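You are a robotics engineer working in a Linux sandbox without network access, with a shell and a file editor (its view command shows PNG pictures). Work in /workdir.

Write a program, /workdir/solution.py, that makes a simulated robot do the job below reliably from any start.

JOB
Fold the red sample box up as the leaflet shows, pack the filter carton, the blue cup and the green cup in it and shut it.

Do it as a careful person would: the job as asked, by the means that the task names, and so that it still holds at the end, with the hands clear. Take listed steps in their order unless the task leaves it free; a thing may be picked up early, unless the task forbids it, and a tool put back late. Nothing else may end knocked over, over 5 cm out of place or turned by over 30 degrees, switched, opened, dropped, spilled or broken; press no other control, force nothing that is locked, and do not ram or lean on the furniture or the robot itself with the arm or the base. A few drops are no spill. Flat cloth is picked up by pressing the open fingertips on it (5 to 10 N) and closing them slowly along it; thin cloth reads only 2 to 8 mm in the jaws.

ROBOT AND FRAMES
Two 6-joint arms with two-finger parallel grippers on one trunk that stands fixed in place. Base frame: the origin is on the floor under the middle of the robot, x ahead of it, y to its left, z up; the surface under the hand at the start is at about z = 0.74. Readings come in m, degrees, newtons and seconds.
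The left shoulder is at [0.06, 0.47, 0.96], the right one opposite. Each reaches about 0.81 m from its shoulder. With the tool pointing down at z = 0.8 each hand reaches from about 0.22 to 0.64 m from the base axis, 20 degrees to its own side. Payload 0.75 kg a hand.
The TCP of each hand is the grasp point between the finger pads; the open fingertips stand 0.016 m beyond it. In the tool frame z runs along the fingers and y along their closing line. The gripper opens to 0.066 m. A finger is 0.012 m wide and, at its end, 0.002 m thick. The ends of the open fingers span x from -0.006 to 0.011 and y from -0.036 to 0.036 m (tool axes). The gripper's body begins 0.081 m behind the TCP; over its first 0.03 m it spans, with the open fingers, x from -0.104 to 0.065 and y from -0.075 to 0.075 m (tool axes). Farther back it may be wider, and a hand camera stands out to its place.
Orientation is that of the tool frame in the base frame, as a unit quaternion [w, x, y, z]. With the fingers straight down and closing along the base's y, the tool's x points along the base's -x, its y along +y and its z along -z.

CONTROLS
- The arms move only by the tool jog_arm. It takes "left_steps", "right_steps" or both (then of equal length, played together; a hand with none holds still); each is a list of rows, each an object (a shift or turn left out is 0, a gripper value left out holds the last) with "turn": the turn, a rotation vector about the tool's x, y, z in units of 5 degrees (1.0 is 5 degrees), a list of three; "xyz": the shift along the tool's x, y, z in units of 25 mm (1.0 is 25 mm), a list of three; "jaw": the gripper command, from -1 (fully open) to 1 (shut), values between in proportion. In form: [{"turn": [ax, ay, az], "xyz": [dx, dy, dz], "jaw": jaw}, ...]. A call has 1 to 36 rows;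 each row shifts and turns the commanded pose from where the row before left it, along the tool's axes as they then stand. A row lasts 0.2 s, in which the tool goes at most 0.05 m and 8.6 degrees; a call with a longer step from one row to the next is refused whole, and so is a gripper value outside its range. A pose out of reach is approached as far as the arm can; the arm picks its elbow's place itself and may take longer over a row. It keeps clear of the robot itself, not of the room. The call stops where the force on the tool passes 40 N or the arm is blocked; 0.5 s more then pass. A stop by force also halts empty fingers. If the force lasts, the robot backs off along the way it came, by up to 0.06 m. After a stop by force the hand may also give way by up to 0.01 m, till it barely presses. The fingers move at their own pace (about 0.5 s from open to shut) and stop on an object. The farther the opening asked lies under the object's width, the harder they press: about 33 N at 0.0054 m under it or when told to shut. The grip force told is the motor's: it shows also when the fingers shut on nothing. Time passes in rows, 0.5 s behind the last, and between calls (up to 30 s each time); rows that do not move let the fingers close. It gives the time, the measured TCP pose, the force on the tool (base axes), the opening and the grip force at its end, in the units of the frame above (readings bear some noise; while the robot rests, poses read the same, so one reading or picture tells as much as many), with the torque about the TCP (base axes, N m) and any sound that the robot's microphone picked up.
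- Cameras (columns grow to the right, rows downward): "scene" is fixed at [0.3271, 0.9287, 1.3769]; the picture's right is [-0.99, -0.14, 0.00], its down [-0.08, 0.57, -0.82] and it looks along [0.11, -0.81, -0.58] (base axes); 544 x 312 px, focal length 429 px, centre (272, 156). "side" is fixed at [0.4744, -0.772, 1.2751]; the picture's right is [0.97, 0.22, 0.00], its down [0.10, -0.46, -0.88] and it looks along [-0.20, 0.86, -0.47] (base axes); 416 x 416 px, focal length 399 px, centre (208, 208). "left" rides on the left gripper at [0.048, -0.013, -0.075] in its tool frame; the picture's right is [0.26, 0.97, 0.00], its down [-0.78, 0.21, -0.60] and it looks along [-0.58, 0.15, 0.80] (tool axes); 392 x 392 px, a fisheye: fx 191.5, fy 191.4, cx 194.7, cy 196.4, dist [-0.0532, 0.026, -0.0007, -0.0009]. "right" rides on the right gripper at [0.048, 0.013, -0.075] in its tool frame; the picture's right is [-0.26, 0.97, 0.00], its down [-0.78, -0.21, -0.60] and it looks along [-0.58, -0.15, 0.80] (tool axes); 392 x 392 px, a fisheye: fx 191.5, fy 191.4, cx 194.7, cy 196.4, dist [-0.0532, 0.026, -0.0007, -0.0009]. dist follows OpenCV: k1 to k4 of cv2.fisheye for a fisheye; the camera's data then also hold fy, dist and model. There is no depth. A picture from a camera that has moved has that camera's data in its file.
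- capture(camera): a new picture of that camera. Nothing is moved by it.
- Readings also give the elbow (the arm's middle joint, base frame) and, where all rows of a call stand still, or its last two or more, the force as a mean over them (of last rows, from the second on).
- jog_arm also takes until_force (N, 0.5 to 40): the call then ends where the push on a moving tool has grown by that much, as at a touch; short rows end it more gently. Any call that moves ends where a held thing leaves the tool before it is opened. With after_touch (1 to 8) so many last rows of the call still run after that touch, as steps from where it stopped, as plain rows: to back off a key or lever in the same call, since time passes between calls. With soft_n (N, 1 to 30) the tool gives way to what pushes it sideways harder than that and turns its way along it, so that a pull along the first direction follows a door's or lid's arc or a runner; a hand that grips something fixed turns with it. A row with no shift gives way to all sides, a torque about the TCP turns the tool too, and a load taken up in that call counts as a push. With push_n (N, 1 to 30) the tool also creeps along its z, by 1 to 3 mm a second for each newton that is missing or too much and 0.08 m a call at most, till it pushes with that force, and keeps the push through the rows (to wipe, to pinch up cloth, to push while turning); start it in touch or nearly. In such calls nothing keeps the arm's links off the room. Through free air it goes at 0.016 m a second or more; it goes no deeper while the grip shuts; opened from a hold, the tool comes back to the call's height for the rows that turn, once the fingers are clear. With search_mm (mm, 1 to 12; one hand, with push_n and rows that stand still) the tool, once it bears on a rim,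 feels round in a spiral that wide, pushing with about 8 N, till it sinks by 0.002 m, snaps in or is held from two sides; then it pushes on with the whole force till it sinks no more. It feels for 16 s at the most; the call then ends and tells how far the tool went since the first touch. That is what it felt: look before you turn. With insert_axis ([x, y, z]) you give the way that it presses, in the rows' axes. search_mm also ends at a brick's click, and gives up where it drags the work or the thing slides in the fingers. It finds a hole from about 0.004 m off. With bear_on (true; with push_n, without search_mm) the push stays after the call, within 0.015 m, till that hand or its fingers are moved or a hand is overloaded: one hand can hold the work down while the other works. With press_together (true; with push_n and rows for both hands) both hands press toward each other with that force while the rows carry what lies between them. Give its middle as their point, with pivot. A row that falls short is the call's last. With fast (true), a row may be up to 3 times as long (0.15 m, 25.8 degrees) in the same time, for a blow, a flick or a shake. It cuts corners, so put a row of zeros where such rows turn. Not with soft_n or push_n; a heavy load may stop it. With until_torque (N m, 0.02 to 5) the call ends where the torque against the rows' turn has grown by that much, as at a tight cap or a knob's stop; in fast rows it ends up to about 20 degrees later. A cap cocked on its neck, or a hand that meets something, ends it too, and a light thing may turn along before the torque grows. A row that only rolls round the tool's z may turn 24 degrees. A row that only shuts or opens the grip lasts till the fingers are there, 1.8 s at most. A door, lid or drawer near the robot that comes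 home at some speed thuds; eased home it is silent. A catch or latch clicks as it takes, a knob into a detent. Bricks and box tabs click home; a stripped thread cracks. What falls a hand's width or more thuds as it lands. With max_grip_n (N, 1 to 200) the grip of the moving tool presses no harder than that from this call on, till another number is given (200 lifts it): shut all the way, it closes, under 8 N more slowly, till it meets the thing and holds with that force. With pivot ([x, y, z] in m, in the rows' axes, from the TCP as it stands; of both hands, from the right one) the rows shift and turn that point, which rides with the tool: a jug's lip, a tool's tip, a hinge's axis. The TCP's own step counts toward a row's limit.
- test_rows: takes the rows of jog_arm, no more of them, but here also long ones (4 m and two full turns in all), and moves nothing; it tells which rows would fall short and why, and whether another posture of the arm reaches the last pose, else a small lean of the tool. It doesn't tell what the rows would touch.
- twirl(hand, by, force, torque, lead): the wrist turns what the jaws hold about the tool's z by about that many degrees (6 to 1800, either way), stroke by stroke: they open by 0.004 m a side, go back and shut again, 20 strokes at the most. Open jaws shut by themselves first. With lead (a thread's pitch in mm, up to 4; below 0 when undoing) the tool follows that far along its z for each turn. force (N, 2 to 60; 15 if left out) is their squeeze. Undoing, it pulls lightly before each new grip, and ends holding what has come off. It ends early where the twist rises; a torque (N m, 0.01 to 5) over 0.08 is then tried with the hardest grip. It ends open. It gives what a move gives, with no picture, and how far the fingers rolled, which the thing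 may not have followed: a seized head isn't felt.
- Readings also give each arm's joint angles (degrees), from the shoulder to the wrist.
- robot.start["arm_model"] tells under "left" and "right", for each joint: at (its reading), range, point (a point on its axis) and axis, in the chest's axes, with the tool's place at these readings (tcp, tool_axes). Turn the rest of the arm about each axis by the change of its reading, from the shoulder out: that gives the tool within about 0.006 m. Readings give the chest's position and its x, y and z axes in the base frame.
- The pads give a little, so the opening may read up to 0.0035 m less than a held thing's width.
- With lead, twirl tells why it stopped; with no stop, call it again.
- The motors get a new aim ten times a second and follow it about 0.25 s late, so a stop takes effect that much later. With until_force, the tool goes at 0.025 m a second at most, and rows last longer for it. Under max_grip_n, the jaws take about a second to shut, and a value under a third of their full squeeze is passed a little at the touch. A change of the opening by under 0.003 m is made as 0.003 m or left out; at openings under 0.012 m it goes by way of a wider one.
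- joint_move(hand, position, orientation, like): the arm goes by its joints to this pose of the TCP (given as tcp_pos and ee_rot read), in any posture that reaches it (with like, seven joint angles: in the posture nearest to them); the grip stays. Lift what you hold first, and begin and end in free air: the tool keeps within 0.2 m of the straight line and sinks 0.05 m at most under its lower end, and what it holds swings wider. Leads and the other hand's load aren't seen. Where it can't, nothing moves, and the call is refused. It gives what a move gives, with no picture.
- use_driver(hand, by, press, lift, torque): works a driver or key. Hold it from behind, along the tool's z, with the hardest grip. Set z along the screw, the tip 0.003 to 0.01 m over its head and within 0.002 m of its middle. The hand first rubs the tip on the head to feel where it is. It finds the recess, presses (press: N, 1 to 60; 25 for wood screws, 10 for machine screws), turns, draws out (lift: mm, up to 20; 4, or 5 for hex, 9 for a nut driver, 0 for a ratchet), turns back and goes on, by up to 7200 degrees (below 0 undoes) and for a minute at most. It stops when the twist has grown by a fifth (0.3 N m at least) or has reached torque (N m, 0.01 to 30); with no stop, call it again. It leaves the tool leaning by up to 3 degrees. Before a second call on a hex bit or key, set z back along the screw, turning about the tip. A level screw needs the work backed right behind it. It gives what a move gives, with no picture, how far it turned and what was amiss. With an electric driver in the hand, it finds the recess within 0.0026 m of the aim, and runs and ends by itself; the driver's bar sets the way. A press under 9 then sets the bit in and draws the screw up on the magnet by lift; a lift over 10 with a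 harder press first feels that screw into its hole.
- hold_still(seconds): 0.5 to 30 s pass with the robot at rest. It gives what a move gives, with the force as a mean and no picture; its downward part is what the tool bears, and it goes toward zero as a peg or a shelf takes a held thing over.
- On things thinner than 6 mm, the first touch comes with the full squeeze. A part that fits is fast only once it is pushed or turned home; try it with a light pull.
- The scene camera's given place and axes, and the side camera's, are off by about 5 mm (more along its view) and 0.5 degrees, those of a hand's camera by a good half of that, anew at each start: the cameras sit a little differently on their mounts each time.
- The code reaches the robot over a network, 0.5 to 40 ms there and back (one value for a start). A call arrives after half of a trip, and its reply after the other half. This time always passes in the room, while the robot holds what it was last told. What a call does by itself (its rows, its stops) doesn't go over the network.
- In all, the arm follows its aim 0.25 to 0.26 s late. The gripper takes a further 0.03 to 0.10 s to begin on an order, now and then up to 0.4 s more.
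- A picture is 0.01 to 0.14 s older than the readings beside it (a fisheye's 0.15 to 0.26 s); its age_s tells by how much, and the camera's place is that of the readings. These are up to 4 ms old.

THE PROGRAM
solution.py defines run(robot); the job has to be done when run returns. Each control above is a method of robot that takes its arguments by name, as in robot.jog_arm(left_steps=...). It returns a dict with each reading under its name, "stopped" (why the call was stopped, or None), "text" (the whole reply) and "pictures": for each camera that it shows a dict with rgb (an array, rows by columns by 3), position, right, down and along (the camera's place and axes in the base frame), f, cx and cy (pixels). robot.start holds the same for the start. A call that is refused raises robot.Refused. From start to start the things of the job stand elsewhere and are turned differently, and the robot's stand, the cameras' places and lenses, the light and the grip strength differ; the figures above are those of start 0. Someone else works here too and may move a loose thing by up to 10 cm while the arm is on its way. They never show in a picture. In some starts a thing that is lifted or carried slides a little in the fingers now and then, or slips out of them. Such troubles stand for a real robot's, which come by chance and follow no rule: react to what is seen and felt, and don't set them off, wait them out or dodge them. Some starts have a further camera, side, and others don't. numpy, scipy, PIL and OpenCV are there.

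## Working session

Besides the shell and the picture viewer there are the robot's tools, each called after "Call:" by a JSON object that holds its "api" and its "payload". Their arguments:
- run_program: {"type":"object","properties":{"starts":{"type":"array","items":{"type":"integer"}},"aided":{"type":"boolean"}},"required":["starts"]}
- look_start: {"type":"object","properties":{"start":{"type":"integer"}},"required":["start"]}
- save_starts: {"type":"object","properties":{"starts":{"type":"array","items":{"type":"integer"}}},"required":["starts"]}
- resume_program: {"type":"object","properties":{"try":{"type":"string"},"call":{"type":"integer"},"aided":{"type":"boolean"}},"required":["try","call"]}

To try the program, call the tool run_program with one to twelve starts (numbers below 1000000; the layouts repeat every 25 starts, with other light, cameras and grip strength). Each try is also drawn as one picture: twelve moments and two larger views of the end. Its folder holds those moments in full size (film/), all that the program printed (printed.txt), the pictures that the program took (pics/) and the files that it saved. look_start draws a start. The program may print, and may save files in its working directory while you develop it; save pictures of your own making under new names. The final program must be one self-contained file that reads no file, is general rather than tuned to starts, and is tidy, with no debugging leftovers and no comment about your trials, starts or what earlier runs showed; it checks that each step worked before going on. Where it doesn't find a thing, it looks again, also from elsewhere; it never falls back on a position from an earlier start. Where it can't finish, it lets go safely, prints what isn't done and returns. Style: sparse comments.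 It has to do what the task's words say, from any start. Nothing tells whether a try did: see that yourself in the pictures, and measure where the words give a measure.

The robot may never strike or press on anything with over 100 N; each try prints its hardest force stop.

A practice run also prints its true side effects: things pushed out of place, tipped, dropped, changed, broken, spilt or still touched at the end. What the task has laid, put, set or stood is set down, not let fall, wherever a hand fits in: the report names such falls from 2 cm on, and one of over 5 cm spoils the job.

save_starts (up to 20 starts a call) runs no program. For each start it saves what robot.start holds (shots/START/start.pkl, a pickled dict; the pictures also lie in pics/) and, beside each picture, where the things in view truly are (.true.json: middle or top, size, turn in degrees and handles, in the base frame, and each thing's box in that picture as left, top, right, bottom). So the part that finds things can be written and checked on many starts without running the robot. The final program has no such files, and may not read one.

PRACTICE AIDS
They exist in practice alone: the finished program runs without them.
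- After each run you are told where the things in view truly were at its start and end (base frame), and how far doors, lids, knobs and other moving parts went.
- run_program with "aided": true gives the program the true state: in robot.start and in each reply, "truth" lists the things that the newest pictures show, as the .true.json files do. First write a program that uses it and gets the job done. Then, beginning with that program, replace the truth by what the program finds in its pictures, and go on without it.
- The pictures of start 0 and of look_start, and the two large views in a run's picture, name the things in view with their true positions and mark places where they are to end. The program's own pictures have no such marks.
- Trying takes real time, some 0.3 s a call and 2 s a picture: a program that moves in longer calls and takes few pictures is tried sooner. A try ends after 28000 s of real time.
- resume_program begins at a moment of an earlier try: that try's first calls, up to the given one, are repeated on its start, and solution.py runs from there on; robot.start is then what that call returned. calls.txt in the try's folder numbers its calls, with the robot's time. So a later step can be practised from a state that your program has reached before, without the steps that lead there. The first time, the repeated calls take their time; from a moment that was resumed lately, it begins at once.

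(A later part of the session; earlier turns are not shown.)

View /workdir/v/m_115.png

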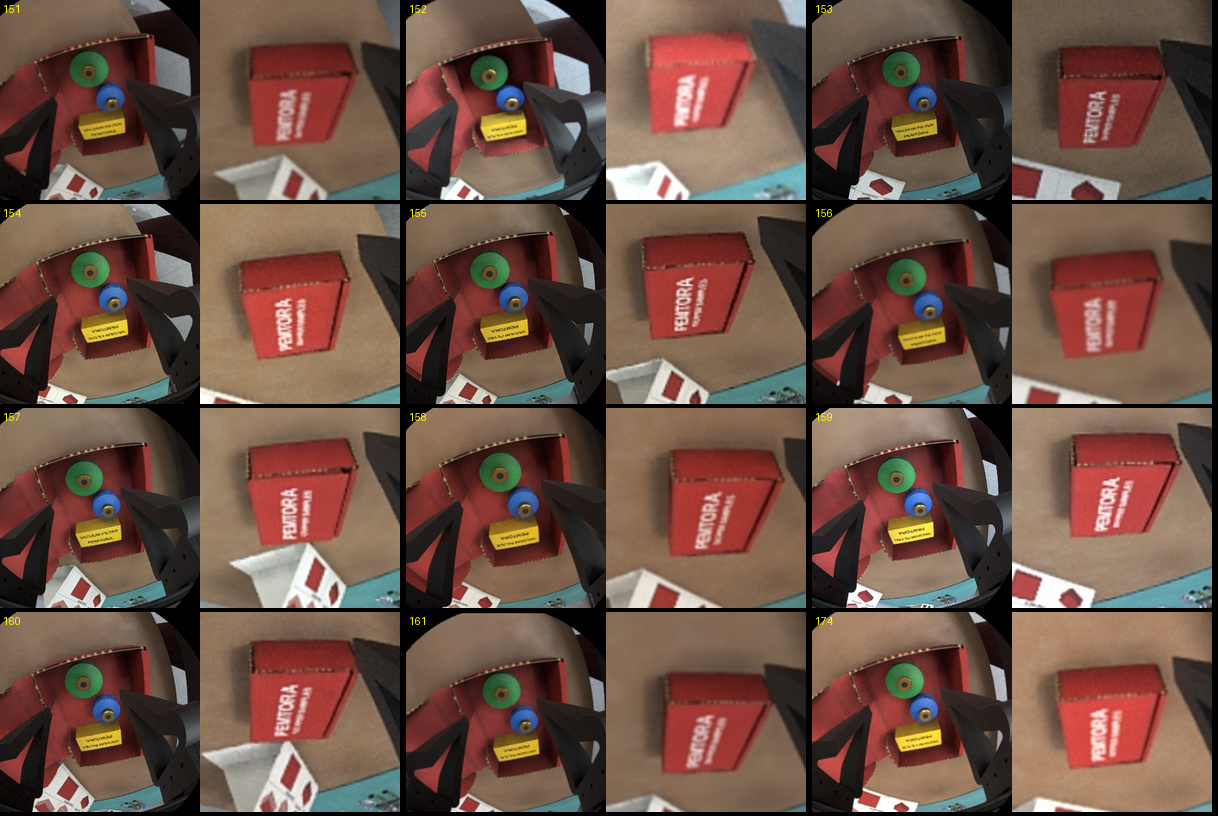

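Call:
{"api": "run_program", "payload": {"starts": [162,163,164,165,166,167,168,169,170,171,172,173]}}

```text
start 162: the program ran to its end; ended at 1332 s after 883 calls; force stops 1, the hardest at 40 N; side effects: none; picture: runs/116_start162/film.png
truly, at the start (base frame, m): red sample box middle [0.273, -0.142, 0.741], turned -73.0 degrees; filter carton middle [0.328, 0.147, 0.755], turned -89.0 degrees; red sample box inside top [0.274, -0.141, 0.743], turned -73.0 degrees; blue cup middle [0.498, -0.306, 0.756], turned -31.0 degrees; green cup middle [0.382, -0.339, 0.754], turned 172.0 degrees; red sample box left back ear middle [0.324, -0.005, 0.741], turned to 0.0 degrees (shut 90.0, open 0.0); red sample box left side middle [0.239, -0.03, 0.741], turned to 0.0 degrees (shut 90.0, open 0.0); red sample box back wall middle [0.358, -0.116, 0.741], turned to -0.0 degrees (shut 90.0, open 0.0); red sample box left lid wing middle [0.41, 0.009, 0.741], turned to 0.0 degrees (shut 90.0, open 0.0); red sample box left front ear middle [0.153, -0.056, 0.741], turned to -0.0 degrees (shut 90.0, open 0.0); red sample box lid middle [0.438, -0.092, 0.741], turned to -0.0 degrees (shut 90.0, open 0.0); red sample box front wall middle [0.188, -0.167, 0.741], turned to -0.0 degrees (shut 90.0, open 0.0); red sample box right side middle [0.306, -0.253, 0.741], turned to 0.0 degrees (shut 90.0, open 0.0); red sample box right back ear middle [0.39, -0.227, 0.741], turned to 0.0 degrees (shut 90.0, open 0.0); red sample box wall top middle [0.161, -0.175, 0.741], turned to -0.0 degrees (shut 90.0, open 0.0); red sample box right front ear middle [0.22, -0.278, 0.741], turned to -0.0 degrees (shut 90.0, open 0.0)
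truly, at the end (base frame, m): red sample box inside top [0.4, -0.061, 0.743], turned -123.0 degrees; red sample box right side middle [0.349, -0.137, 0.766], turned to 89.4 degrees (shut 90.0, open 0.0); red sample box lid middle [0.403, -0.062, 0.788], turned to 91.9 degrees (shut 90.0, open 0.0); red sample box back wall middle [0.453, -0.094, 0.766], turned to 90.3 degrees (shut 90.0, open 0.0); red sample box wall top middle [0.347, -0.027, 0.791], turned to 88.4 degrees (shut 90.0, open 0.0); red sample box inner wall middle [0.35, -0.029, 0.767], turned to 90.8 degrees (shut 90.0, open 0.0); red sample box front wall middle [0.344, -0.025, 0.766], turned to 89.4 degrees (shut 90.0, open 0.0); red sample box left side middle [0.448, 0.018, 0.766], turned to 89.4 degrees (shut 90.0, open 0.0); box leaflet middle [0.691, 0.246, 0.873], turned -87.0 degrees
truly, parts that move: red sample box left back ear turns from 90 (shut) to 0 (open) degrees: 0 at the start, -18.2 to 143.5 on the way, 89.6 at the end; red sample box left side turns from 90 (shut) to 0 (open) degrees: 0 at the start, 0 to 142.6 on the way, 89.4 at the end; red sample box back wall turns from 90 (shut) to 0 (open) degrees: -0 at the start, -3.5 to 90.5 on the way, 90.3 at the end; red sample box left lid wing turns from 90 (shut) to 0 (open) degrees: 0 at the start, 0 to 142.1 on the way, 87.8 at the end; red sample box left front ear turns from 90 (shut) to 0 (open) degrees: -0 at the start, -18.2 to 145.8 on the way, 89.6 at the end; red sample box lid turns from 90 (shut) to 0 (open) degrees: -0 at the start, -1.2 to 91.9 on the way, 91.9 at the end; red sample box front wall turns from 90 (shut) to 0 (open) degrees: -0 at the start, -0 to 90.9 on the way, 89.4 at the end; red sample box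 right side turns from 90 (shut) to 0 (open) degrees: 0 at the start, 0 to 142.2 on the way, 89.4 at the end
The box is folded, packed and shut.

start 163: the program ran to its end; ended at 1336 s after 865 calls; force stops 0; side effects: none; picture: runs/116_start163/film.png
truly, at the start (base frame, m): red sample box middle [0.293, -0.046, 0.741], turned -93.0 degrees; filter carton middle [0.366, 0.231, 0.755], turned -150.0 degrees; red sample box inside top [0.295, -0.046, 0.743], turned -93.0 degrees; blue cup middle [0.408, -0.249, 0.756], turned -79.0 degrees; green cup middle [0.336, -0.307, 0.754], turned 94.0 degrees; red sample box left side middle [0.3, 0.07, 0.741], turned to 0.0 degrees (shut 90.0, open 0.0); red sample box left front ear middle [0.21, 0.075, 0.741], turned to -0.0 degrees (shut 90.0, open 0.0); red sample box front wall middle [0.204, -0.041, 0.741], turned to -0.0 degrees (shut 90.0, open 0.0); red sample box left back ear middle [0.388, 0.065, 0.741], turned to 0.0 degrees (shut 90.0, open 0.0); red sample box back wall middle [0.382, -0.051, 0.741], turned to -0.0 degrees (shut 90.0, open 0.0); red sample box wall top middle [0.177, -0.039, 0.741], turned to -0.0 degrees (shut 90.0, open 0.0); red sample box right side middle [0.286, -0.162, 0.741], turned to 0.0 degrees (shut 90.0, open 0.0); red sample box inner wall middle [0.149, -0.037, 0.741], turned to -0.0 degrees (shut 90.0, open 0.0); red sample box right back ear middle [0.375, -0.167, 0.741], turned to 0.0 degrees (shut 90.0, open 0.0); red sample box right front ear middle [0.197, -0.156, 0.741], turned to -0.0 degrees (shut 90.0, open 0.0); red sample box left lid wing middle [0.474, 0.049, 0.741], turned to 0.0 degrees (shut 90.0, open 0.0)
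truly, at the end (base frame, m): red sample box right lid wing middle [0.357, -0.131, 0.774], turned to 87.7 degrees (shut 90.0, open 0.0); red sample box right side middle [0.351, -0.133, 0.766], turned to 89.3 degrees (shut 90.0, open 0.0); red sample box lid middle [0.404, -0.057, 0.792], turned to 91.5 degrees (shut 90.0, open 0.0); red sample box back wall middle [0.454, -0.087, 0.766], turned to 87.3 degrees (shut 90.0, open 0.0); red sample box wall top middle [0.345, -0.023, 0.791], turned to 87.8 degrees (shut 90.0, open 0.0); red sample box lid flap middle [0.352, -0.027, 0.773], turned to 88.0 degrees (shut 90.0, open 0.0); red sample box inner wall middle [0.348, -0.025, 0.767], turned to 91.4 degrees (shut 90.0, open 0.0); red sample box front wall middle [0.342, -0.021, 0.766], turned to 89.4 degrees (shut 90.0, open 0.0); red sample box left side middle [0.444, 0.025, 0.766], turned to 89.3 degrees (shut 90.0, open 0.0); red sample box left lid wing middle [0.446, 0.02, 0.774], turned to 87.7 degrees (shut 90.0, open 0.0)
truly, parts that move: red sample box left side turns from 90 (shut) to 0 (open) degrees: 0 at the start, 0 to 140.4 on the way, 89.3 at the end; red sample box left front ear turns from 90 (shut) to 0 (open) degrees: -0 at the start, -12.1 to 146.7 on the way, 89.6 at the end; red sample box front wall turns from 90 (shut) to 0 (open) degrees: -0 at the start, -0 to 90.8 on the way, 89.4 at the end; red sample box left back ear turns from 90 (shut) to 0 (open) degrees: 0 at the start, -12.1 to 145.1 on the way, 89.6 at the end; red sample box back wall turns from 90 (shut) to 0 (open) degrees: -0 at the start, -1.6 to 90.5 on the way, 87.3 at the end; red sample box wall top turns from 90 (shut) to 0 (open) degrees: -0 at the start, -0.1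 to 97.6 on the way, 87.8 at the end; red sample box right side turns from 90 (shut) to 0 (open) degrees: 0 at the start, 0 to 143.7 on the way, 89.3 at the end; red sample box inner wall turns from 90 (shut) to 0 (open) degrees: -0 at the start, -0 to 110 on the way, 91.4 at the end
The box is folded, packed and shut.

start 164: the program ran to its end; ended at 1299 s after 860 calls; force stops 1, the hardest at 40 N; side effects: none; picture: runs/116_start164/film.png
truly, at the start (base frame, m): red sample box middle [0.312, 0.016, 0.741], turned -60.0 degrees; filter carton middle [0.391, 0.333, 0.755], turned -8.0 degrees; red sample box inside top [0.314, 0.017, 0.743], turned -60.0 degrees; blue cup middle [0.534, -0.143, 0.756], turned 27.0 degrees; green cup middle [0.4, -0.311, 0.754], turned 168.0 degrees; red sample box right side middle [0.37, -0.085, 0.741], turned to 0.0 degrees (shut 90.0, open 0.0); red sample box right front ear middle [0.292, -0.13, 0.741], turned to -0.0 degrees (shut 90.0, open 0.0); red sample box left back ear middle [0.331, 0.16, 0.741], turned to 0.0 degrees (shut 90.0, open 0.0); red sample box left side middle [0.254, 0.116, 0.741], turned to 0.0 degrees (shut 90.0, open 0.0); red sample box right back ear middle [0.446, -0.041, 0.741], turned to 0.0 degrees (shut 90.0, open 0.0); red sample box back wall middle [0.389, 0.06, 0.741], turned to -0.0 degrees (shut 90.0, open 0.0); red sample box left lid wing middle [0.412, 0.194, 0.741], turned to 0.0 degrees (shut 90.0, open 0.0); red sample box lid middle [0.461, 0.102, 0.741], turned to -0.0 degrees (shut 90.0, open 0.0); red sample box left front ear middle [0.176, 0.072, 0.741], turned to -0.0 degrees (shut 90.0, open 0.0); red sample box right lid wing middle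 [0.516, 0.012, 0.741], turned to 0.0 degrees (shut 90.0, open 0.0); red sample box front wall middle [0.235, -0.028, 0.741], turned to -0.0 degrees (shut 90.0, open 0.0)
truly, at the end (base frame, m): red sample box right side middle [0.355, -0.132, 0.766], turned to 89.5 degrees (shut 90.0, open 0.0); red sample box right back ear middle [0.421, -0.142, 0.766], turned to 89.4 degrees (shut 90.0, open 0.0); red sample box lid middle [0.411, -0.059, 0.789], turned to 93.9 degrees (shut 90.0, open 0.0); red sample box back wall middle [0.459, -0.091, 0.766], turned to 87.9 degrees (shut 90.0, open 0.0); red sample box wall top middle [0.354, -0.022, 0.791], turned to 86.4 degrees (shut 90.0, open 0.0); red sample box inner wall middle [0.358, -0.024, 0.767], turned to 92.8 degrees (shut 90.0, open 0.0); red sample box front wall middle [0.352, -0.02, 0.766], turned to 89.4 degrees (shut 90.0, open 0.0); box leaflet middle [0.618, 0.385, 0.873], turned -76.0 degrees; red sample box left side middle [0.456, 0.021, 0.766], turned to 89.5 degrees (shut 90.0, open 0.0)
truly, parts that move: red sample box right side turns from 90 (shut) to 0 (open) degrees: 0 at the start, 0 to 142.2 on the way, 89.5 at the end; red sample box right front ear turns from 90 (shut) to 0 (open) degrees: -0 at the start, -16.9 to 145.6 on the way, 89.6 at the end; red sample box left back ear turns from 90 (shut) to 0 (open) degrees: 0 at the start, -14.8 to 145.9 on the way, 89.6 at the end; red sample box left side turns from 90 (shut) to 0 (open) degrees: 0 at the start, 0 to 141.7 on the way, 89.5 at the end; red sample box right back ear turns from 90 (shut) to 0 (open) degrees: 0 at the start, -16.9 to 145 on the way, 89.4 at the end; red sample box back wall turns from 90 (shut) to 0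 (open) degrees: -0 at the start, -1.3 to 90.5 on the way, 87.9 at the end; red sample box left lid wing turns from 90 (shut) to 0 (open) degrees: 0 at the start, 0 to 143.2 on the way, 87.8 at the end; red sample box lid turns from 90 (shut) to 0 (open) degrees: -0 at the start, -0.4 to 93.9 on the way, 93.9 at the end
The box is folded, packed and shut.

start 165: the program ran to its end; ended at 1343 s after 880 calls; force stops 0; side effects: none; picture: runs/116_start165/film.png
truly, at the start (base frame, m): red sample box middle [0.324, -0.195, 0.741], turned -88.0 degrees; filter carton middle [0.332, 0.134, 0.755], turned 5.0 degrees; red sample box inside top [0.325, -0.195, 0.743], turned -88.0 degrees; blue cup middle [0.357, -0.458, 0.756], turned 68.0 degrees; green cup middle [0.274, -0.422, 0.754], turned -115.0 degrees; red sample box left side middle [0.321, -0.079, 0.741], turned to 0.0 degrees (shut 90.0, open 0.0); red sample box left front ear middle [0.231, -0.081, 0.741], turned to -0.0 degrees (shut 90.0, open 0.0); red sample box left back ear middle [0.409, -0.077, 0.741], turned to 0.0 degrees (shut 90.0, open 0.0); red sample box front wall middle [0.235, -0.197, 0.741], turned to -0.0 degrees (shut 90.0, open 0.0); red sample box wall top middle [0.207, -0.198, 0.741], turned to -0.0 degrees (shut 90.0, open 0.0); red sample box inner wall middle [0.18, -0.199, 0.741], turned to -0.0 degrees (shut 90.0, open 0.0); red sample box back wall middle [0.413, -0.193, 0.741], turned to -0.0 degrees (shut 90.0, open 0.0); red sample box left lid wing middle [0.496, -0.085, 0.741], turned to 0.0 degrees (shut 90.0, open 0.0); red sample box lid middle [0.496, -0.19, 0.741], turned to -0.0 degrees (shut 90.0, open 0.0); red sample box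 right side middle [0.327, -0.311, 0.741], turned to 0.0 degrees (shut 90.0, open 0.0); red sample box right front ear middle [0.237, -0.313, 0.741], turned to -0.0 degrees (shut 90.0, open 0.0)
truly, at the end (base frame, m): red sample box right lid wing middle [0.348, -0.129, 0.771], turned to 87.8 degrees (shut 90.0, open 0.0); red sample box right side middle [0.343, -0.131, 0.766], turned to 89.3 degrees (shut 90.0, open 0.0); red sample box lid middle [0.403, -0.061, 0.789], turned to 91.5 degrees (shut 90.0, open 0.0); red sample box back wall middle [0.45, -0.097, 0.766], turned to 89.9 degrees (shut 90.0, open 0.0); red sample box wall top middle [0.35, -0.021, 0.791], turned to 88.2 degrees (shut 90.0, open 0.0); red sample box inner wall middle [0.353, -0.023, 0.767], turned to 91.0 degrees (shut 90.0, open 0.0); red sample box front wall middle [0.348, -0.019, 0.766], turned to 89.4 degrees (shut 90.0, open 0.0); red sample box left side middle [0.454, 0.015, 0.766], turned to 89.3 degrees (shut 90.0, open 0.0); box leaflet middle [0.677, 0.181, 0.873], turned -88.0 degrees
truly, parts that move: red sample box left side turns from 90 (shut) to 0 (open) degrees: 0 at the start, -0.1 to 140 on the way, 89.3 at the end; red sample box left front ear turns from 90 (shut) to 0 (open) degrees: -0 at the start, -11.4 to 145.4 on the way, 89.6 at the end; red sample box left back ear turns from 90 (shut) to 0 (open) degrees: 0 at the start, -11.4 to 145.8 on the way, 89.5 at the end; red sample box front wall turns from 90 (shut) to 0 (open) degrees: -0 at the start, -0 to 91.3 on the way, 89.4 at the end; red sample box wall top turns from 90 (shut) to 0 (open) degrees: -0 at the start, -0 to 97.6 on the way, 88.2 at the end; red sample box inner wall turns from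 90 (shut) to 0 (open) degrees: -0 at the start, -0 to 109.9 on the way, 91 at the end; red sample box back wall turns from 90 (shut) to 0 (open) degrees: -0 at the start, -1.1 to 90.5 on the way, 89.9 at the end; red sample box left lid wing turns from 90 (shut) to 0 (open) degrees: 0 at the start, 0 to 143.3 on the way, 87.8 at the end
The box is folded, packed and shut.

start 166: the program ran to its end; ended at 1350 s after 892 calls; force stops 0; side effects: none; picture: runs/116_start166/film.png
truly, at the start (base frame, m): red sample box middle [0.33, -0.122, 0.741], turned -81.0 degrees; filter carton middle [0.444, 0.082, 0.755], turned -11.0 degrees; red sample box inside top [0.332, -0.122, 0.743], turned -81.0 degrees; blue cup middle [0.31, -0.314, 0.756], turned 90.0 degrees; green cup middle [0.435, -0.364, 0.754], turned 155.0 degrees; red sample box left side middle [0.311, -0.007, 0.741], turned to 0.0 degrees (shut 90.0, open 0.0); red sample box left back ear middle [0.398, 0.007, 0.741], turned to 0.0 degrees (shut 90.0, open 0.0); red sample box left lid wing middle [0.486, 0.01, 0.741], turned to 0.0 degrees (shut 90.0, open 0.0); red sample box left front ear middle [0.223, -0.022, 0.741], turned to -0.0 degrees (shut 90.0, open 0.0); red sample box back wall middle [0.418, -0.107, 0.741], turned to -0.0 degrees (shut 90.0, open 0.0); red sample box lid middle [0.5, -0.094, 0.741], turned to -0.0 degrees (shut 90.0, open 0.0); red sample box front wall middle [0.243, -0.136, 0.741], turned to -0.0 degrees (shut 90.0, open 0.0); red sample box right front ear middle [0.26, -0.251, 0.741], turned to -0.0 degrees (shut 90.0, open 0.0); red sample box wall top middle [0.215, -0.141, 0.741], turned to -0.0 degrees (shut 90.0, open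 0.0); red sample box right side middle [0.349, -0.236, 0.741], turned to 0.0 degrees (shut 90.0, open 0.0); red sample box inner wall middle [0.188, -0.145, 0.741], turned to -0.0 degrees (shut 90.0, open 0.0)
truly, at the end (base frame, m): red sample box right side middle [0.333, -0.128, 0.766], turned to 89.4 degrees (shut 90.0, open 0.0); red sample box lid middle [0.394, -0.06, 0.789], turned to 93.3 degrees (shut 90.0, open 0.0); red sample box back wall middle [0.44, -0.095, 0.766], turned to 88.1 degrees (shut 90.0, open 0.0); red sample box wall top middle [0.34, -0.018, 0.791], turned to 88.0 degrees (shut 90.0, open 0.0); red sample box inner wall middle [0.344, -0.021, 0.767], turned to 91.2 degrees (shut 90.0, open 0.0); red sample box front wall middle [0.338, -0.016, 0.766], turned to 89.4 degrees (shut 90.0, open 0.0); red sample box left side middle [0.445, 0.017, 0.766], turned to 89.4 degrees (shut 90.0, open 0.0)
truly, parts that move: red sample box left side turns from 90 (shut) to 0 (open) degrees: 0 at the start, -0.1 to 140.8 on the way, 89.4 at the end; red sample box left back ear turns from 90 (shut) to 0 (open) degrees: 0 at the start, -13.1 to 146.4 on the way, 89.6 at the end; red sample box left lid wing turns from 90 (shut) to 0 (open) degrees: 0 at the start, 0 to 143.7 on the way, 87.8 at the end; red sample box left front ear turns from 90 (shut) to 0 (open) degrees: -0 at the start, -13.1 to 146.2 on the way, 89.6 at the end; red sample box back wall turns from 90 (shut) to 0 (open) degrees: -0 at the start, -1.8 to 90.5 on the way, 88.1 at the end; red sample box lid turns from 90 (shut) to 0 (open) degrees: -0 at the start, -0.3 to 93.3 on the way, 93.3 at the end; red sample box front wall turns from 90 (shut) to 0 (open) degrees: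 -0 at the start, -0 to 91.3 on the way, 89.4 at the end; red sample box right front ear turns from 90 (shut) to 0 (open) degrees: -0 at the start, -14.7 to 145.4 on the way, 89.6 at the end
The box is folded, packed and shut.

start 167: the program ran to its end; ended at 1320 s after 873 calls; force stops 0; side effects: none; picture: runs/116_start167/film.png
truly, at the start (base frame, m): red sample box middle [0.287, -0.014, 0.741], turned -127.0 degrees; filter carton middle [0.304, 0.258, 0.755], turned 11.0 degrees; red sample box inside top [0.288, -0.015, 0.743], turned -127.0 degrees; blue cup middle [0.313, -0.257, 0.756], turned 82.0 degrees; green cup middle [0.386, -0.293, 0.754], turned -172.0 degrees; red sample box right lid wing middle [0.363, -0.204, 0.741], turned to 0.0 degrees (shut 90.0, open 0.0); red sample box right back ear middle [0.287, -0.16, 0.741], turned to 0.0 degrees (shut 90.0, open 0.0); red sample box lid middle [0.424, -0.118, 0.741], turned to -0.0 degrees (shut 90.0, open 0.0); red sample box lid flap middle [0.487, -0.166, 0.741], turned to 0.0 degrees (shut 90.0, open 0.0); red sample box back wall middle [0.358, -0.068, 0.741], turned to -0.0 degrees (shut 90.0, open 0.0); red sample box left side middle [0.357, 0.078, 0.741], turned to 0.0 degrees (shut 90.0, open 0.0); red sample box left back ear middle [0.428, 0.025, 0.741], turned to 0.0 degrees (shut 90.0, open 0.0); red sample box right side middle [0.217, -0.107, 0.741], turned to 0.0 degrees (shut 90.0, open 0.0); red sample box left front ear middle [0.286, 0.133, 0.741], turned to -0.0 degrees (shut 90.0, open 0.0); red sample box front wall middle [0.216, 0.04, 0.741], turned to -0.0 degrees (shut 90.0, open 0.0); red sample box left lid wing middle [0.49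, -0.036, 0.741], turned to 0.0 degrees (shut 90.0, open 0.0)
truly, at the end (base frame, m): red sample box right lid wing middle [0.344, -0.122, 0.774], turned to 87.7 degrees (shut 90.0, open 0.0); red sample box right side middle [0.338, -0.123, 0.766], turned to 89.3 degrees (shut 90.0, open 0.0); red sample box lid middle [0.398, -0.053, 0.792], turned to 91.3 degrees (shut 90.0, open 0.0); red sample box back wall middle [0.445, -0.087, 0.766], turned to 87.3 degrees (shut 90.0, open 0.0); red sample box wall top middle [0.342, -0.013, 0.791], turned to 87.9 degrees (shut 90.0, open 0.0); red sample box lid flap middle [0.349, -0.018, 0.773], turned to 88.2 degrees (shut 90.0, open 0.0); red sample box inner wall middle [0.345, -0.015, 0.767], turned to 91.2 degrees (shut 90.0, open 0.0); red sample box front wall middle [0.34, -0.011, 0.766], turned to 89.4 degrees (shut 90.0, open 0.0); red sample box left side middle [0.446, 0.025, 0.766], turned to 89.3 degrees (shut 90.0, open 0.0); red sample box left lid wing middle [0.446, 0.02, 0.774], turned to 87.7 degrees (shut 90.0, open 0.0); box leaflet middle [0.671, 0.343, 0.873], turned -96.0 degrees
truly, parts that move: red sample box right lid wing turns from 90 (shut) to 0 (open) degrees: 0 at the start, -1 to 144.8 on the way, 87.7 at the end; red sample box right back ear turns from 90 (shut) to 0 (open) degrees: 0 at the start, -16.1 to 145.3 on the way, 89.4 at the end; red sample box lid turns from 90 (shut) to 0 (open) degrees: -0 at the start, -0.3 to 91.6 on the way, 91.3 at the end; red sample box lid flap turns from 90 (shut) to 0 (open) degrees: 0 at the start, -3.7 to 135.4 on the way, 88.2 at the end; red sample box back wall turns from 90 (shut) to 0 (open) degrees: -0 at the start, -1.6 to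 90.5 on the way, 87.3 at the end; red sample box left side turns from 90 (shut) to 0 (open) degrees: 0 at the start, 0 to 142.5 on the way, 89.3 at the end; red sample box left back ear turns from 90 (shut) to 0 (open) degrees: 0 at the start, -17.8 to 145.4 on the way, 89.8 at the end; red sample box right side turns from 90 (shut) to 0 (open) degrees: 0 at the start, 0 to 142 on the way, 89.3 at the end
The box is folded, packed and shut.

start 168: the program ran to its end; ended at 1393 s after 913 calls; force stops 0; side effects: none; picture: runs/116_start168/film.png
truly, at the start (base frame, m): red sample box middle [0.366, -0.175, 0.741], turned -93.0 degrees; filter carton middle [0.568, 0.049, 0.755], turned 95.0 degrees; red sample box inside top [0.368, -0.175, 0.743], turned -93.0 degrees; blue cup middle [0.299, -0.4, 0.756], turned 51.0 degrees; green cup middle [0.56, -0.389, 0.754], turned -72.0 degrees; red sample box left side middle [0.372, -0.059, 0.741], turned to 0.0 degrees (shut 90.0, open 0.0); red sample box left front ear middle [0.282, -0.055, 0.741], turned to -0.0 degrees (shut 90.0, open 0.0); red sample box left back ear middle [0.46, -0.064, 0.741], turned to 0.0 degrees (shut 90.0, open 0.0); red sample box front wall middle [0.277, -0.171, 0.741], turned to -0.0 degrees (shut 90.0, open 0.0); red sample box wall top middle [0.25, -0.17, 0.741], turned to -0.0 degrees (shut 90.0, open 0.0); red sample box back wall middle [0.455, -0.18, 0.741], turned to -0.0 degrees (shut 90.0, open 0.0); red sample box inner wall middle [0.222, -0.168, 0.741], turned to -0.0 degrees (shut 90.0, open 0.0); red sample box left lid wing middle [0.546, -0.079, 0.741], turned to 0.0 degrees (shut 90.0, open 0.0); red sample box right side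 middle [0.36, -0.291, 0.741], turned to 0.0 degrees (shut 90.0, open 0.0); red sample box lid middle [0.538, -0.184, 0.741], turned to -0.0 degrees (shut 90.0, open 0.0); red sample box right back ear middle [0.448, -0.295, 0.741], turned to 0.0 degrees (shut 90.0, open 0.0)
truly, at the end (base frame, m): red sample box right lid wing middle [0.355, -0.132, 0.773], turned to 87.8 degrees (shut 90.0, open 0.0); red sample box right side middle [0.349, -0.133, 0.766], turned to 89.4 degrees (shut 90.0, open 0.0); red sample box lid middle [0.404, -0.059, 0.791], turned to 91.8 degrees (shut 90.0, open 0.0); red sample box back wall middle [0.453, -0.089, 0.766], turned to 87.3 degrees (shut 90.0, open 0.0); red sample box wall top middle [0.345, -0.023, 0.791], turned to 88.2 degrees (shut 90.0, open 0.0); red sample box lid flap middle [0.353, -0.027, 0.772], turned to 87.7 degrees (shut 90.0, open 0.0); red sample box inner wall middle [0.349, -0.025, 0.767], turned to 91.0 degrees (shut 90.0, open 0.0); red sample box front wall middle [0.343, -0.021, 0.766], turned to 89.4 degrees (shut 90.0, open 0.0); red sample box left side middle [0.446, 0.023, 0.766], turned to 89.4 degrees (shut 90.0, open 0.0)
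truly, parts that move: red sample box left side turns from 90 (shut) to 0 (open) degrees: 0 at the start, 0 to 141.9 on the way, 89.4 at the end; red sample box left front ear turns from 90 (shut) to 0 (open) degrees: -0 at the start, -16 to 145.7 on the way, 89.6 at the end; red sample box left back ear turns from 90 (shut) to 0 (open) degrees: 0 at the start, -16 to 146.1 on the way, 90 at the end; red sample box front wall turns from 90 (shut) to 0 (open) degrees: -0 at the start, -0 to 90.9 on the way, 89.4 at the end; red sample box wall top turns from 90 (shut) to 0 (open) degrees: -0 at the start, -0.1 to 97.8 on the way, 88.2 at the end; red sample box back wall turns from 90 (shut) to 0 (open) degrees: -0 at the start, -1.8 to 90.5 on the way, 87.3 at the end; red sample box inner wall turns from 90 (shut) to 0 (open) degrees: -0 at the start, -0.1 to 110.4 on the way, 91 at the end; red sample box left lid wing turns from 90 (shut) to 0 (open) degrees: 0 at the start, 0 to 143.2 on the way, 87.8 at the end
The box is folded, packed and shut.

start 169: the program ran to its end; ended at 1378 s after 895 calls; force stops 1, the hardest at 40 N; side effects: none; picture: runs/116_start169/film.png
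truly, at the start (base frame, m): red sample box middle [0.318, -0.126, 0.741], turned -85.0 degrees; filter carton middle [0.31, 0.127, 0.755], turned 139.0 degrees; red sample box inside top [0.32, -0.126, 0.743], turned -85.0 degrees; blue cup middle [0.265, -0.326, 0.756], turned -129.0 degrees; green cup middle [0.383, -0.316, 0.754], turned -175.0 degrees; red sample box left side middle [0.309, -0.01, 0.741], turned to 0.0 degrees (shut 90.0, open 0.0); red sample box left front ear middle [0.219, -0.018, 0.741], turned to -0.0 degrees (shut 90.0, open 0.0); red sample box front wall middle [0.229, -0.133, 0.741], turned to -0.0 degrees (shut 90.0, open 0.0); red sample box left back ear middle [0.397, -0.004, 0.741], turned to 0.0 degrees (shut 90.0, open 0.0); red sample box wall top middle [0.202, -0.135, 0.741], turned to -0.0 degrees (shut 90.0, open 0.0); red sample box inner wall middle [0.174, -0.138, 0.741], turned to -0.0 degrees (shut 90.0, open 0.0); red sample box back wall middle [0.406, -0.119, 0.741], turned to -0.0 degrees (shut 90.0, open 0.0); red sample box left lid wing middle [0.484, -0.008, 0.741], turned to 0.0 degrees (shut 90.0, open 0.0); red sample box right side middle [0.327, -0.242, 0.741], turned to 0.0 degrees (shut 90.0, open 0.0); red sample box right front ear middle [0.237, -0.249, 0.741], turned to -0.0 degrees (shut 90.0, open 0.0); red sample box lid middle [0.49, -0.113, 0.741], turned to -0.0 degrees (shut 90.0, open 0.0)
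truly, at the end (base frame, m): red sample box right lid wing middle [0.359, -0.132, 0.77], turned to 87.8 degrees (shut 90.0, open 0.0); red sample box right side middle [0.354, -0.134, 0.766], turned to 89.5 degrees (shut 90.0, open 0.0); red sample box lid middle [0.405, -0.057, 0.788], turned to 93.3 degrees (shut 90.0, open 0.0); red sample box back wall middle [0.456, -0.087, 0.766], turned to 88.8 degrees (shut 90.0, open 0.0); red sample box wall top middle [0.347, -0.024, 0.791], turned to 87.9 degrees (shut 90.0, open 0.0); box leaflet middle [0.605, 0.265, 0.873], turned -95.0 degrees; red sample box inner wall middle [0.35, -0.026, 0.767], turned to 91.2 degrees (shut 90.0, open 0.0); red sample box front wall middle [0.344, -0.022, 0.766], turned to 89.4 degrees (shut 90.0, open 0.0); red sample box left side middle [0.446, 0.025, 0.766], turned to 89.5 degrees (shut 90.0, open 0.0)
truly, parts that move: red sample box left side turns from 90 (shut) to 0 (open) degrees: 0 at the start, 0 to 141.1 on the way, 89.5 at the end; red sample box left front ear turns from 90 (shut) to 0 (open) degrees: -0 at the start, -13.7 to 146.4 on the way, 89.6 at the end; red sample box front wall turns from 90 (shut) to 0 (open) degrees: -0 at the start, -0 to 90.7 on the way, 89.4 at the end; red sample box left back ear turns from 90 (shut) to 0 (open) degrees: 0 at the start, -13.7 to 145.2 on the way, 89.5 at the end; red sample box wall top turns from 90 (shut) to 0 (open) degrees: -0 at the start, -0.1 to 97.6 on the way, 87.9 at the end; red sample box inner wall turns from 90 (shut) to 0 (open) degrees: -0 at the start, -0 to 109.1 on the way, 91.2 at the end; red sample box back wall turns from 90 (shut) to 0 (open) degrees: -0 at the start, -1 to 90.5 on the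 way, 88.8 at the end; red sample box left lid wing turns from 90 (shut) to 0 (open) degrees: 0 at the start, 0 to 143.9 on the way, 87.8 at the end
The box is folded, packed and shut.

start 170: the program ran to its end; ended at 1400 s after 930 calls; force stops 1, the hardest at 40 N; side effects: none; picture: runs/116_start170/film.png
truly, at the start (base frame, m): red sample box middle [0.36, -0.182, 0.741], turned -84.0 degrees; filter carton middle [0.322, 0.118, 0.755], turned 49.0 degrees; red sample box inside top [0.361, -0.181, 0.743], turned -84.0 degrees; blue cup middle [0.516, -0.387, 0.756], turned 167.0 degrees; green cup middle [0.605, -0.32, 0.754], turned -73.0 degrees; red sample box left front ear middle [0.258, -0.075, 0.741], turned to -0.0 degrees (shut 90.0, open 0.0); red sample box left side middle [0.348, -0.066, 0.741], turned to 0.0 degrees (shut 90.0, open 0.0); red sample box left back ear middle [0.436, -0.057, 0.741], turned to 0.0 degrees (shut 90.0, open 0.0); red sample box front wall middle [0.271, -0.191, 0.741], turned to -0.0 degrees (shut 90.0, open 0.0); red sample box wall top middle [0.244, -0.194, 0.741], turned to -0.0 degrees (shut 90.0, open 0.0); red sample box inner wall middle [0.216, -0.196, 0.741], turned to -0.0 degrees (shut 90.0, open 0.0); red sample box right front ear middle [0.282, -0.306, 0.741], turned to -0.0 degrees (shut 90.0, open 0.0); red sample box right side middle [0.372, -0.297, 0.741], turned to 0.0 degrees (shut 90.0, open 0.0); red sample box back wall middle [0.448, -0.172, 0.741], turned to -0.0 degrees (shut 90.0, open 0.0); red sample box left lid wing middle [0.523, -0.059, 0.741], turned to 0.0 degrees (shut 90.0, open 0.0); red sample box right back ear middle [0.459, -0.288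, 0.741], turned to 0.0 degrees (shut 90.0, open 0.0)
truly, at the end (base frame, m): red sample box right lid wing middle [0.337, -0.129, 0.773], turned to 87.8 degrees (shut 90.0, open 0.0); red sample box right side middle [0.331, -0.13, 0.766], turned to 89.4 degrees (shut 90.0, open 0.0); red sample box lid middle [0.393, -0.062, 0.791], turned to 91.8 degrees (shut 90.0, open 0.0); red sample box back wall middle [0.439, -0.097, 0.766], turned to 87.3 degrees (shut 90.0, open 0.0); red sample box wall top middle [0.339, -0.02, 0.791], turned to 88.6 degrees (shut 90.0, open 0.0); red sample box lid flap middle [0.346, -0.025, 0.772], turned to 87.7 degrees (shut 90.0, open 0.0); red sample box inner wall middle [0.342, -0.022, 0.767], turned to 90.6 degrees (shut 90.0, open 0.0); red sample box front wall middle [0.337, -0.018, 0.766], turned to 89.4 degrees (shut 90.0, open 0.0); red sample box left side middle [0.444, 0.015, 0.766], turned to 89.4 degrees (shut 90.0, open 0.0)
truly, parts that move: red sample box left front ear turns from 90 (shut) to 0 (open) degrees: -0 at the start, -15.1 to 146.2 on the way, 89.6 at the end; red sample box left side turns from 90 (shut) to 0 (open) degrees: 0 at the start, -0.1 to 141.8 on the way, 89.4 at the end; red sample box left back ear turns from 90 (shut) to 0 (open) degrees: 0 at the start, -15 to 145.8 on the way, 89.8 at the end; red sample box front wall turns from 90 (shut) to 0 (open) degrees: -0 at the start, -0 to 91.2 on the way, 89.4 at the end; red sample box wall top turns from 90 (shut) to 0 (open) degrees: -0 at the start, -0.1 to 97.5 on the way, 88.6 at the end; red sample box inner wall turns from 90 (shut) to 0 (open) degrees: -0 at the start, -0.1 to 107.7 on the way, 90.6 at the end; red sample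 box right front ear turns from 90 (shut) to 0 (open) degrees: -0 at the start, -15 to 145.9 on the way, 89.6 at the end; red sample box right side turns from 90 (shut) to 0 (open) degrees: 0 at the start, -0.1 to 141.8 on the way, 89.4 at the end
The box is folded, packed and shut.

start 171: the program ran to its end; ended at 1319 s after 877 calls; force stops 0; side effects: none; picture: runs/116_start171/film.png
truly, at the start (base frame, m): red sample box middle [0.315, -0.042, 0.741], turned -102.0 degrees; filter carton middle [0.462, 0.177, 0.755], turned -165.0 degrees; red sample box inside top [0.317, -0.042, 0.743], turned -102.0 degrees; blue cup middle [0.356, -0.38, 0.756], turned -104.0 degrees; green cup middle [0.329, -0.262, 0.754], turned 55.0 degrees; red sample box left side middle [0.34, 0.072, 0.741], turned to 0.0 degrees (shut 90.0, open 0.0); red sample box left back ear middle [0.426, 0.053, 0.741], turned to 0.0 degrees (shut 90.0, open 0.0); red sample box back wall middle [0.402, -0.06, 0.741], turned to -0.0 degrees (shut 90.0, open 0.0); red sample box right back ear middle [0.377, -0.174, 0.741], turned to 0.0 degrees (shut 90.0, open 0.0); red sample box left front ear middle [0.252, 0.091, 0.741], turned to -0.0 degrees (shut 90.0, open 0.0); red sample box front wall middle [0.228, -0.023, 0.741], turned to -0.0 degrees (shut 90.0, open 0.0); red sample box right side middle [0.291, -0.155, 0.741], turned to 0.0 degrees (shut 90.0, open 0.0); red sample box right lid wing middle [0.464, -0.181, 0.741], turned to 0.0 degrees (shut 90.0, open 0.0); red sample box wall top middle [0.201, -0.017, 0.741], turned to -0.0 degrees (shut 90.0, open 0.0); red sample box left lid wing middle [0.508, 0.024, 0.741], turned to 0.0 degrees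 (shut 90.0, open 0.0); red sample box lid middle [0.483, -0.078, 0.741], turned to -0.0 degrees (shut 90.0, open 0.0)
truly, at the end (base frame, m): red sample box right lid wing middle [0.345, -0.124, 0.773], turned to 87.8 degrees (shut 90.0, open 0.0); red sample box right side middle [0.339, -0.125, 0.766], turned to 89.6 degrees (shut 90.0, open 0.0); red sample box lid middle [0.399, -0.055, 0.791], turned to 92.1 degrees (shut 90.0, open 0.0); red sample box back wall middle [0.446, -0.09, 0.766], turned to 87.4 degrees (shut 90.0, open 0.0); red sample box wall top middle [0.344, -0.015, 0.791], turned to 88.5 degrees (shut 90.0, open 0.0); red sample box lid flap middle [0.351, -0.02, 0.771], turned to 87.5 degrees (shut 90.0, open 0.0); red sample box inner wall middle [0.347, -0.017, 0.767], turned to 90.7 degrees (shut 90.0, open 0.0); red sample box front wall middle [0.341, -0.013, 0.766], turned to 89.4 degrees (shut 90.0, open 0.0); red sample box left side middle [0.448, 0.023, 0.766], turned to 89.6 degrees (shut 90.0, open 0.0); red sample box left lid wing middle [0.449, 0.017, 0.773], turned to 87.8 degrees (shut 90.0, open 0.0)
truly, parts that move: red sample box left side turns from 90 (shut) to 0 (open) degrees: 0 at the start, 0 to 141.8 on the way, 89.6 at the end; red sample box left back ear turns from 90 (shut) to 0 (open) degrees: 0 at the start, -15.3 to 145.1 on the way, 89.6 at the end; red sample box back wall turns from 90 (shut) to 0 (open) degrees: -0 at the start, -1.9 to 90.5 on the way, 87.4 at the end; red sample box right back ear turns from 90 (shut) to 0 (open) degrees: 0 at the start, -13.1 to 145.5 on the way, 89.4 at the end; red sample box left front ear turns from 90 (shut) to 0 (open) degrees: -0 at the start, -15.4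 to 145.9 on the way, 89.6 at the end; red sample box front wall turns from 90 (shut) to 0 (open) degrees: -0 at the start, -0 to 91.4 on the way, 89.4 at the end; red sample box right side turns from 90 (shut) to 0 (open) degrees: 0 at the start, -0.1 to 140.9 on the way, 89.6 at the end; red sample box right lid wing turns from 90 (shut) to 0 (open) degrees: 0 at the start, 0 to 143.8 on the way, 87.8 at the end
The box is folded, packed and shut.

start 172: the program ran to its end; ended at 1356 s after 887 calls; force stops 0; side effects: none; picture: runs/116_start172/film.png
truly, at the start (base frame, m): red sample box middle [0.339, -0.098, 0.741], turned -90.0 degrees; filter carton middle [0.328, 0.159, 0.755], turned -128.0 degrees; red sample box inside top [0.341, -0.098, 0.743], turned -90.0 degrees; blue cup middle [0.342, -0.376, 0.756], turned 53.0 degrees; green cup middle [0.468, -0.37, 0.754], turned -125.0 degrees; red sample box left front ear middle [0.25, 0.019, 0.741], turned to -0.0 degrees (shut 90.0, open 0.0); red sample box left side middle [0.34, 0.018, 0.741], turned to 0.0 degrees (shut 90.0, open 0.0); red sample box front wall middle [0.251, -0.097, 0.741], turned to -0.0 degrees (shut 90.0, open 0.0); red sample box wall top middle [0.223, -0.097, 0.741], turned to -0.0 degrees (shut 90.0, open 0.0); red sample box left back ear middle [0.428, 0.018, 0.741], turned to 0.0 degrees (shut 90.0, open 0.0); red sample box inner wall middle [0.195, -0.097, 0.741], turned to -0.0 degrees (shut 90.0, open 0.0); red sample box back wall middle [0.428, -0.098, 0.741], turned to -0.0 degrees (shut 90.0, open 0.0); red sample box right side middle [0.338, -0.214, 0.741], turned to 0.0 degrees (shut 90.0, open 0.0); red sample box right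 back ear middle [0.427, -0.214, 0.741], turned to 0.0 degrees (shut 90.0, open 0.0); red sample box right front ear middle [0.249, -0.213, 0.741], turned to -0.0 degrees (shut 90.0, open 0.0); red sample box left lid wing middle [0.515, 0.006, 0.741], turned to 0.0 degrees (shut 90.0, open 0.0)
truly, at the end (base frame, m): red sample box right lid wing middle [0.346, -0.128, 0.774], turned to 87.7 degrees (shut 90.0, open 0.0); red sample box right side middle [0.34, -0.129, 0.766], turned to 89.3 degrees (shut 90.0, open 0.0); red sample box right back ear middle [0.406, -0.142, 0.766], turned to 89.4 degrees (shut 90.0, open 0.0); red sample box lid middle [0.4, -0.059, 0.792], turned to 91.6 degrees (shut 90.0, open 0.0); red sample box back wall middle [0.447, -0.093, 0.766], turned to 87.3 degrees (shut 90.0, open 0.0); red sample box wall top middle [0.345, -0.018, 0.791], turned to 88.1 degrees (shut 90.0, open 0.0); red sample box lid flap middle [0.352, -0.023, 0.772], turned to 87.9 degrees (shut 90.0, open 0.0); red sample box inner wall middle [0.348, -0.021, 0.767], turned to 91.0 degrees (shut 90.0, open 0.0); red sample box front wall middle [0.342, -0.017, 0.766], turned to 89.4 degrees (shut 90.0, open 0.0); red sample box left side middle [0.448, 0.02, 0.766], turned to 89.3 degrees (shut 90.0, open 0.0); red sample box left lid wing middle [0.449, 0.014, 0.774], turned to 87.7 degrees (shut 90.0, open 0.0); box leaflet middle [0.659, 0.271, 0.873], turned -77.0 degrees
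truly, parts that move: red sample box left front ear turns from 90 (shut) to 0 (open) degrees: -0 at the start, -15.2 to 146 on the way, 89.6 at the end; red sample box left side turns from 90 (shut) to 0 (open) degrees: 0 at the start, -0.1 to 141.8 on the way, 89.3 at the end; red sample box front wall turns from 90 (shut) to 0 (open) degrees: -0 at the start, -0 to 91.3 on the way, 89.4 at the end; red sample box wall top turns from 90 (shut) to 0 (open) degrees: -0 at the start, -0 to 97.5 on the way, 88.1 at the end; red sample box left back ear turns from 90 (shut) to 0 (open) degrees: 0 at the start, -15 to 145.8 on the way, 89.9 at the end; red sample box inner wall turns from 90 (shut) to 0 (open) degrees: -0 at the start, -0 to 109.8 on the way, 91 at the end; red sample box back wall turns from 90 (shut) to 0 (open) degrees: -0 at the start, -1.3 to 90.5 on the way, 87.3 at the end; red sample box right side turns from 90 (shut) to 0 (open) degrees: 0 at the start, 0 to 142.1 on the way, 89.3 at the end
The box is folded, packed and shut.

start 173: the program ran to its end; ended at 1424 s after 944 calls; force stops 0; side effects: none; picture: runs/116_start173/film.png
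truly, at the start (base frame, m): red sample box middle [0.265, -0.105, 0.741], turned -111.0 degrees; filter carton middle [0.406, 0.081, 0.755], turned 71.0 degrees; red sample box inside top [0.267, -0.105, 0.743], turned -111.0 degrees; blue cup middle [0.296, -0.317, 0.756], turned 157.0 degrees; green cup middle [0.335, -0.436, 0.754], turned -98.0 degrees; red sample box left side middle [0.308, 0.004, 0.741], turned to 0.0 degrees (shut 90.0, open 0.0); red sample box left front ear middle [0.224, 0.036, 0.741], turned to -0.0 degrees (shut 90.0, open 0.0); red sample box left back ear middle [0.39, -0.029, 0.741], turned to 0.0 degrees (shut 90.0, open 0.0); red sample box front wall middle [0.183, -0.072, 0.741], turned to -0.0 degrees (shut 90.0, open 0.0); red sample box back wall middle [0.348, -0.137, 0.741], turned to -0.0 degrees (shut 90.0, open 0.0); red sample box wall top middle [0.157, -0.062, 0.741], turned to -0.0 degrees (shut 90.0, open 0.0); red sample box inner wall middle [0.131, -0.052, 0.741], turned to -0.0 degrees (shut 90.0, open 0.0); red sample box right back ear middle [0.305, -0.245, 0.741], turned to 0.0 degrees (shut 90.0, open 0.0); red sample box right side middle [0.223, -0.213, 0.741], turned to 0.0 degrees (shut 90.0, open 0.0); red sample box left lid wing middle [0.467, -0.071, 0.741], turned to 0.0 degrees (shut 90.0, open 0.0); red sample box right lid wing middle [0.39, -0.266, 0.741], turned to 0.0 degrees (shut 90.0, open 0.0)
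truly, at the end (base frame, m): red sample box right lid wing middle [0.358, -0.132, 0.773], turned to 87.8 degrees (shut 90.0, open 0.0); red sample box right side middle [0.352, -0.134, 0.766], turned to 89.4 degrees (shut 90.0, open 0.0); red sample box lid middle [0.407, -0.06, 0.791], turned to 91.9 degrees (shut 90.0, open 0.0); red sample box back wall middle [0.456, -0.091, 0.766], turned to 87.3 degrees (shut 90.0, open 0.0); red sample box wall top middle [0.35, -0.023, 0.791], turned to 87.1 degrees (shut 90.0, open 0.0); red sample box lid flap middle [0.357, -0.028, 0.772], turned to 87.7 degrees (shut 90.0, open 0.0); red sample box inner wall middle [0.353, -0.025, 0.767], turned to 92.0 degrees (shut 90.0, open 0.0); red sample box front wall middle [0.347, -0.022, 0.766], turned to 89.4 degrees (shut 90.0, open 0.0); red sample box left side middle [0.45, 0.022, 0.766], turned to 89.4 degrees (shut 90.0, open 0.0); box leaflet middle [0.7, 0.229, 0.873], turned -105.0 degrees
truly, parts that move: red sample box left side turns from 90 (shut) to 0 (open) degrees: 0 at the start, 0 to 140.6 on the way, 89.4 at the end; red sample box left front ear turns from 90 (shut) to 0 (open) degrees: -0 at the start, -12.6 to 145.6 on the way, 89.6 at the end; red sample box left back ear turns from 90 (shut) to 0 (open) degrees: 0 at the start, -12.6 to 144.1 on the way, 89.8 at the end; red sample box front wall turns from 90 (shut) to 0 (open) degrees: -0 at the start, -0 to 91.8 on the way, 89.4 at the end; red sample box back wall turns from 90 (shut) to 0 (open) degrees: -0 at the start, -1.6 to 90.5 on the way, 87.3 at the end; red sample box wall top turns from 90 (shut) to 0 (open) degrees: -0 at the start, -0 to 98.1 on the way, 87.1 at the end; red sample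 box inner wall turns from 90 (shut) to 0 (open) degrees: -0 at the start, -0 to 110.2 on the way, 92 at the end; red sample box right back ear turns from 90 (shut) to 0 (open) degrees: 0 at the start, -13 to 146.2 on the way, 89.4 at the end
The box is folded, packed and shut.
```

```bash
cd /workdir
./M 116; ./D 116; cat t59.py
```

```text
116_start162 across -0.1 up 57 ['678@1043.0']
116_start163 across 0.6 up 57 []
116_start164 across -0.3 up 59 ['802@1200.0']
116_start165 across -0.4 up 57 ['872@1323.7']
116_start166 across 0.1 up 60 []
116_start167 across 1.5 up 58 []
116_start168 across 1.1 up 58 ['874@1316.5']
116_start169 across 2.8 up 58 ['565@880.3']
116_start170 across 0.0 up 58 []
116_start171 across 1.1 up 59 []
116_start172 across 0.4 up 59 []
116_start173 across -1.2 up 59 ['907@1347.3']
import glob,sys
for d in sorted(glob.glob('runs/09[4-8]_start*')):
    L=[l.split() for l in open(d+'/calls.txt') if l.split()[0].isdigit()]
    T=[float(l[1]) for l in L]; K=[l[3] for l in L]
    j=[i for i,k in enumerate(K) if k=='joint_move'][2:]
    for i in j:
        if K[i-1]=='joint_move' or any(k=='joint_move' for k in K[i-6:i]): continue
        c=max(n for n in range(i) if K[n]=='capture')
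        print(d[5:],L[i][0],'@',T[i],' '.join(f'{K[n][0]}{T[n]-T[n-1]:.1f}' for n in range(c+1,i+1)))
```

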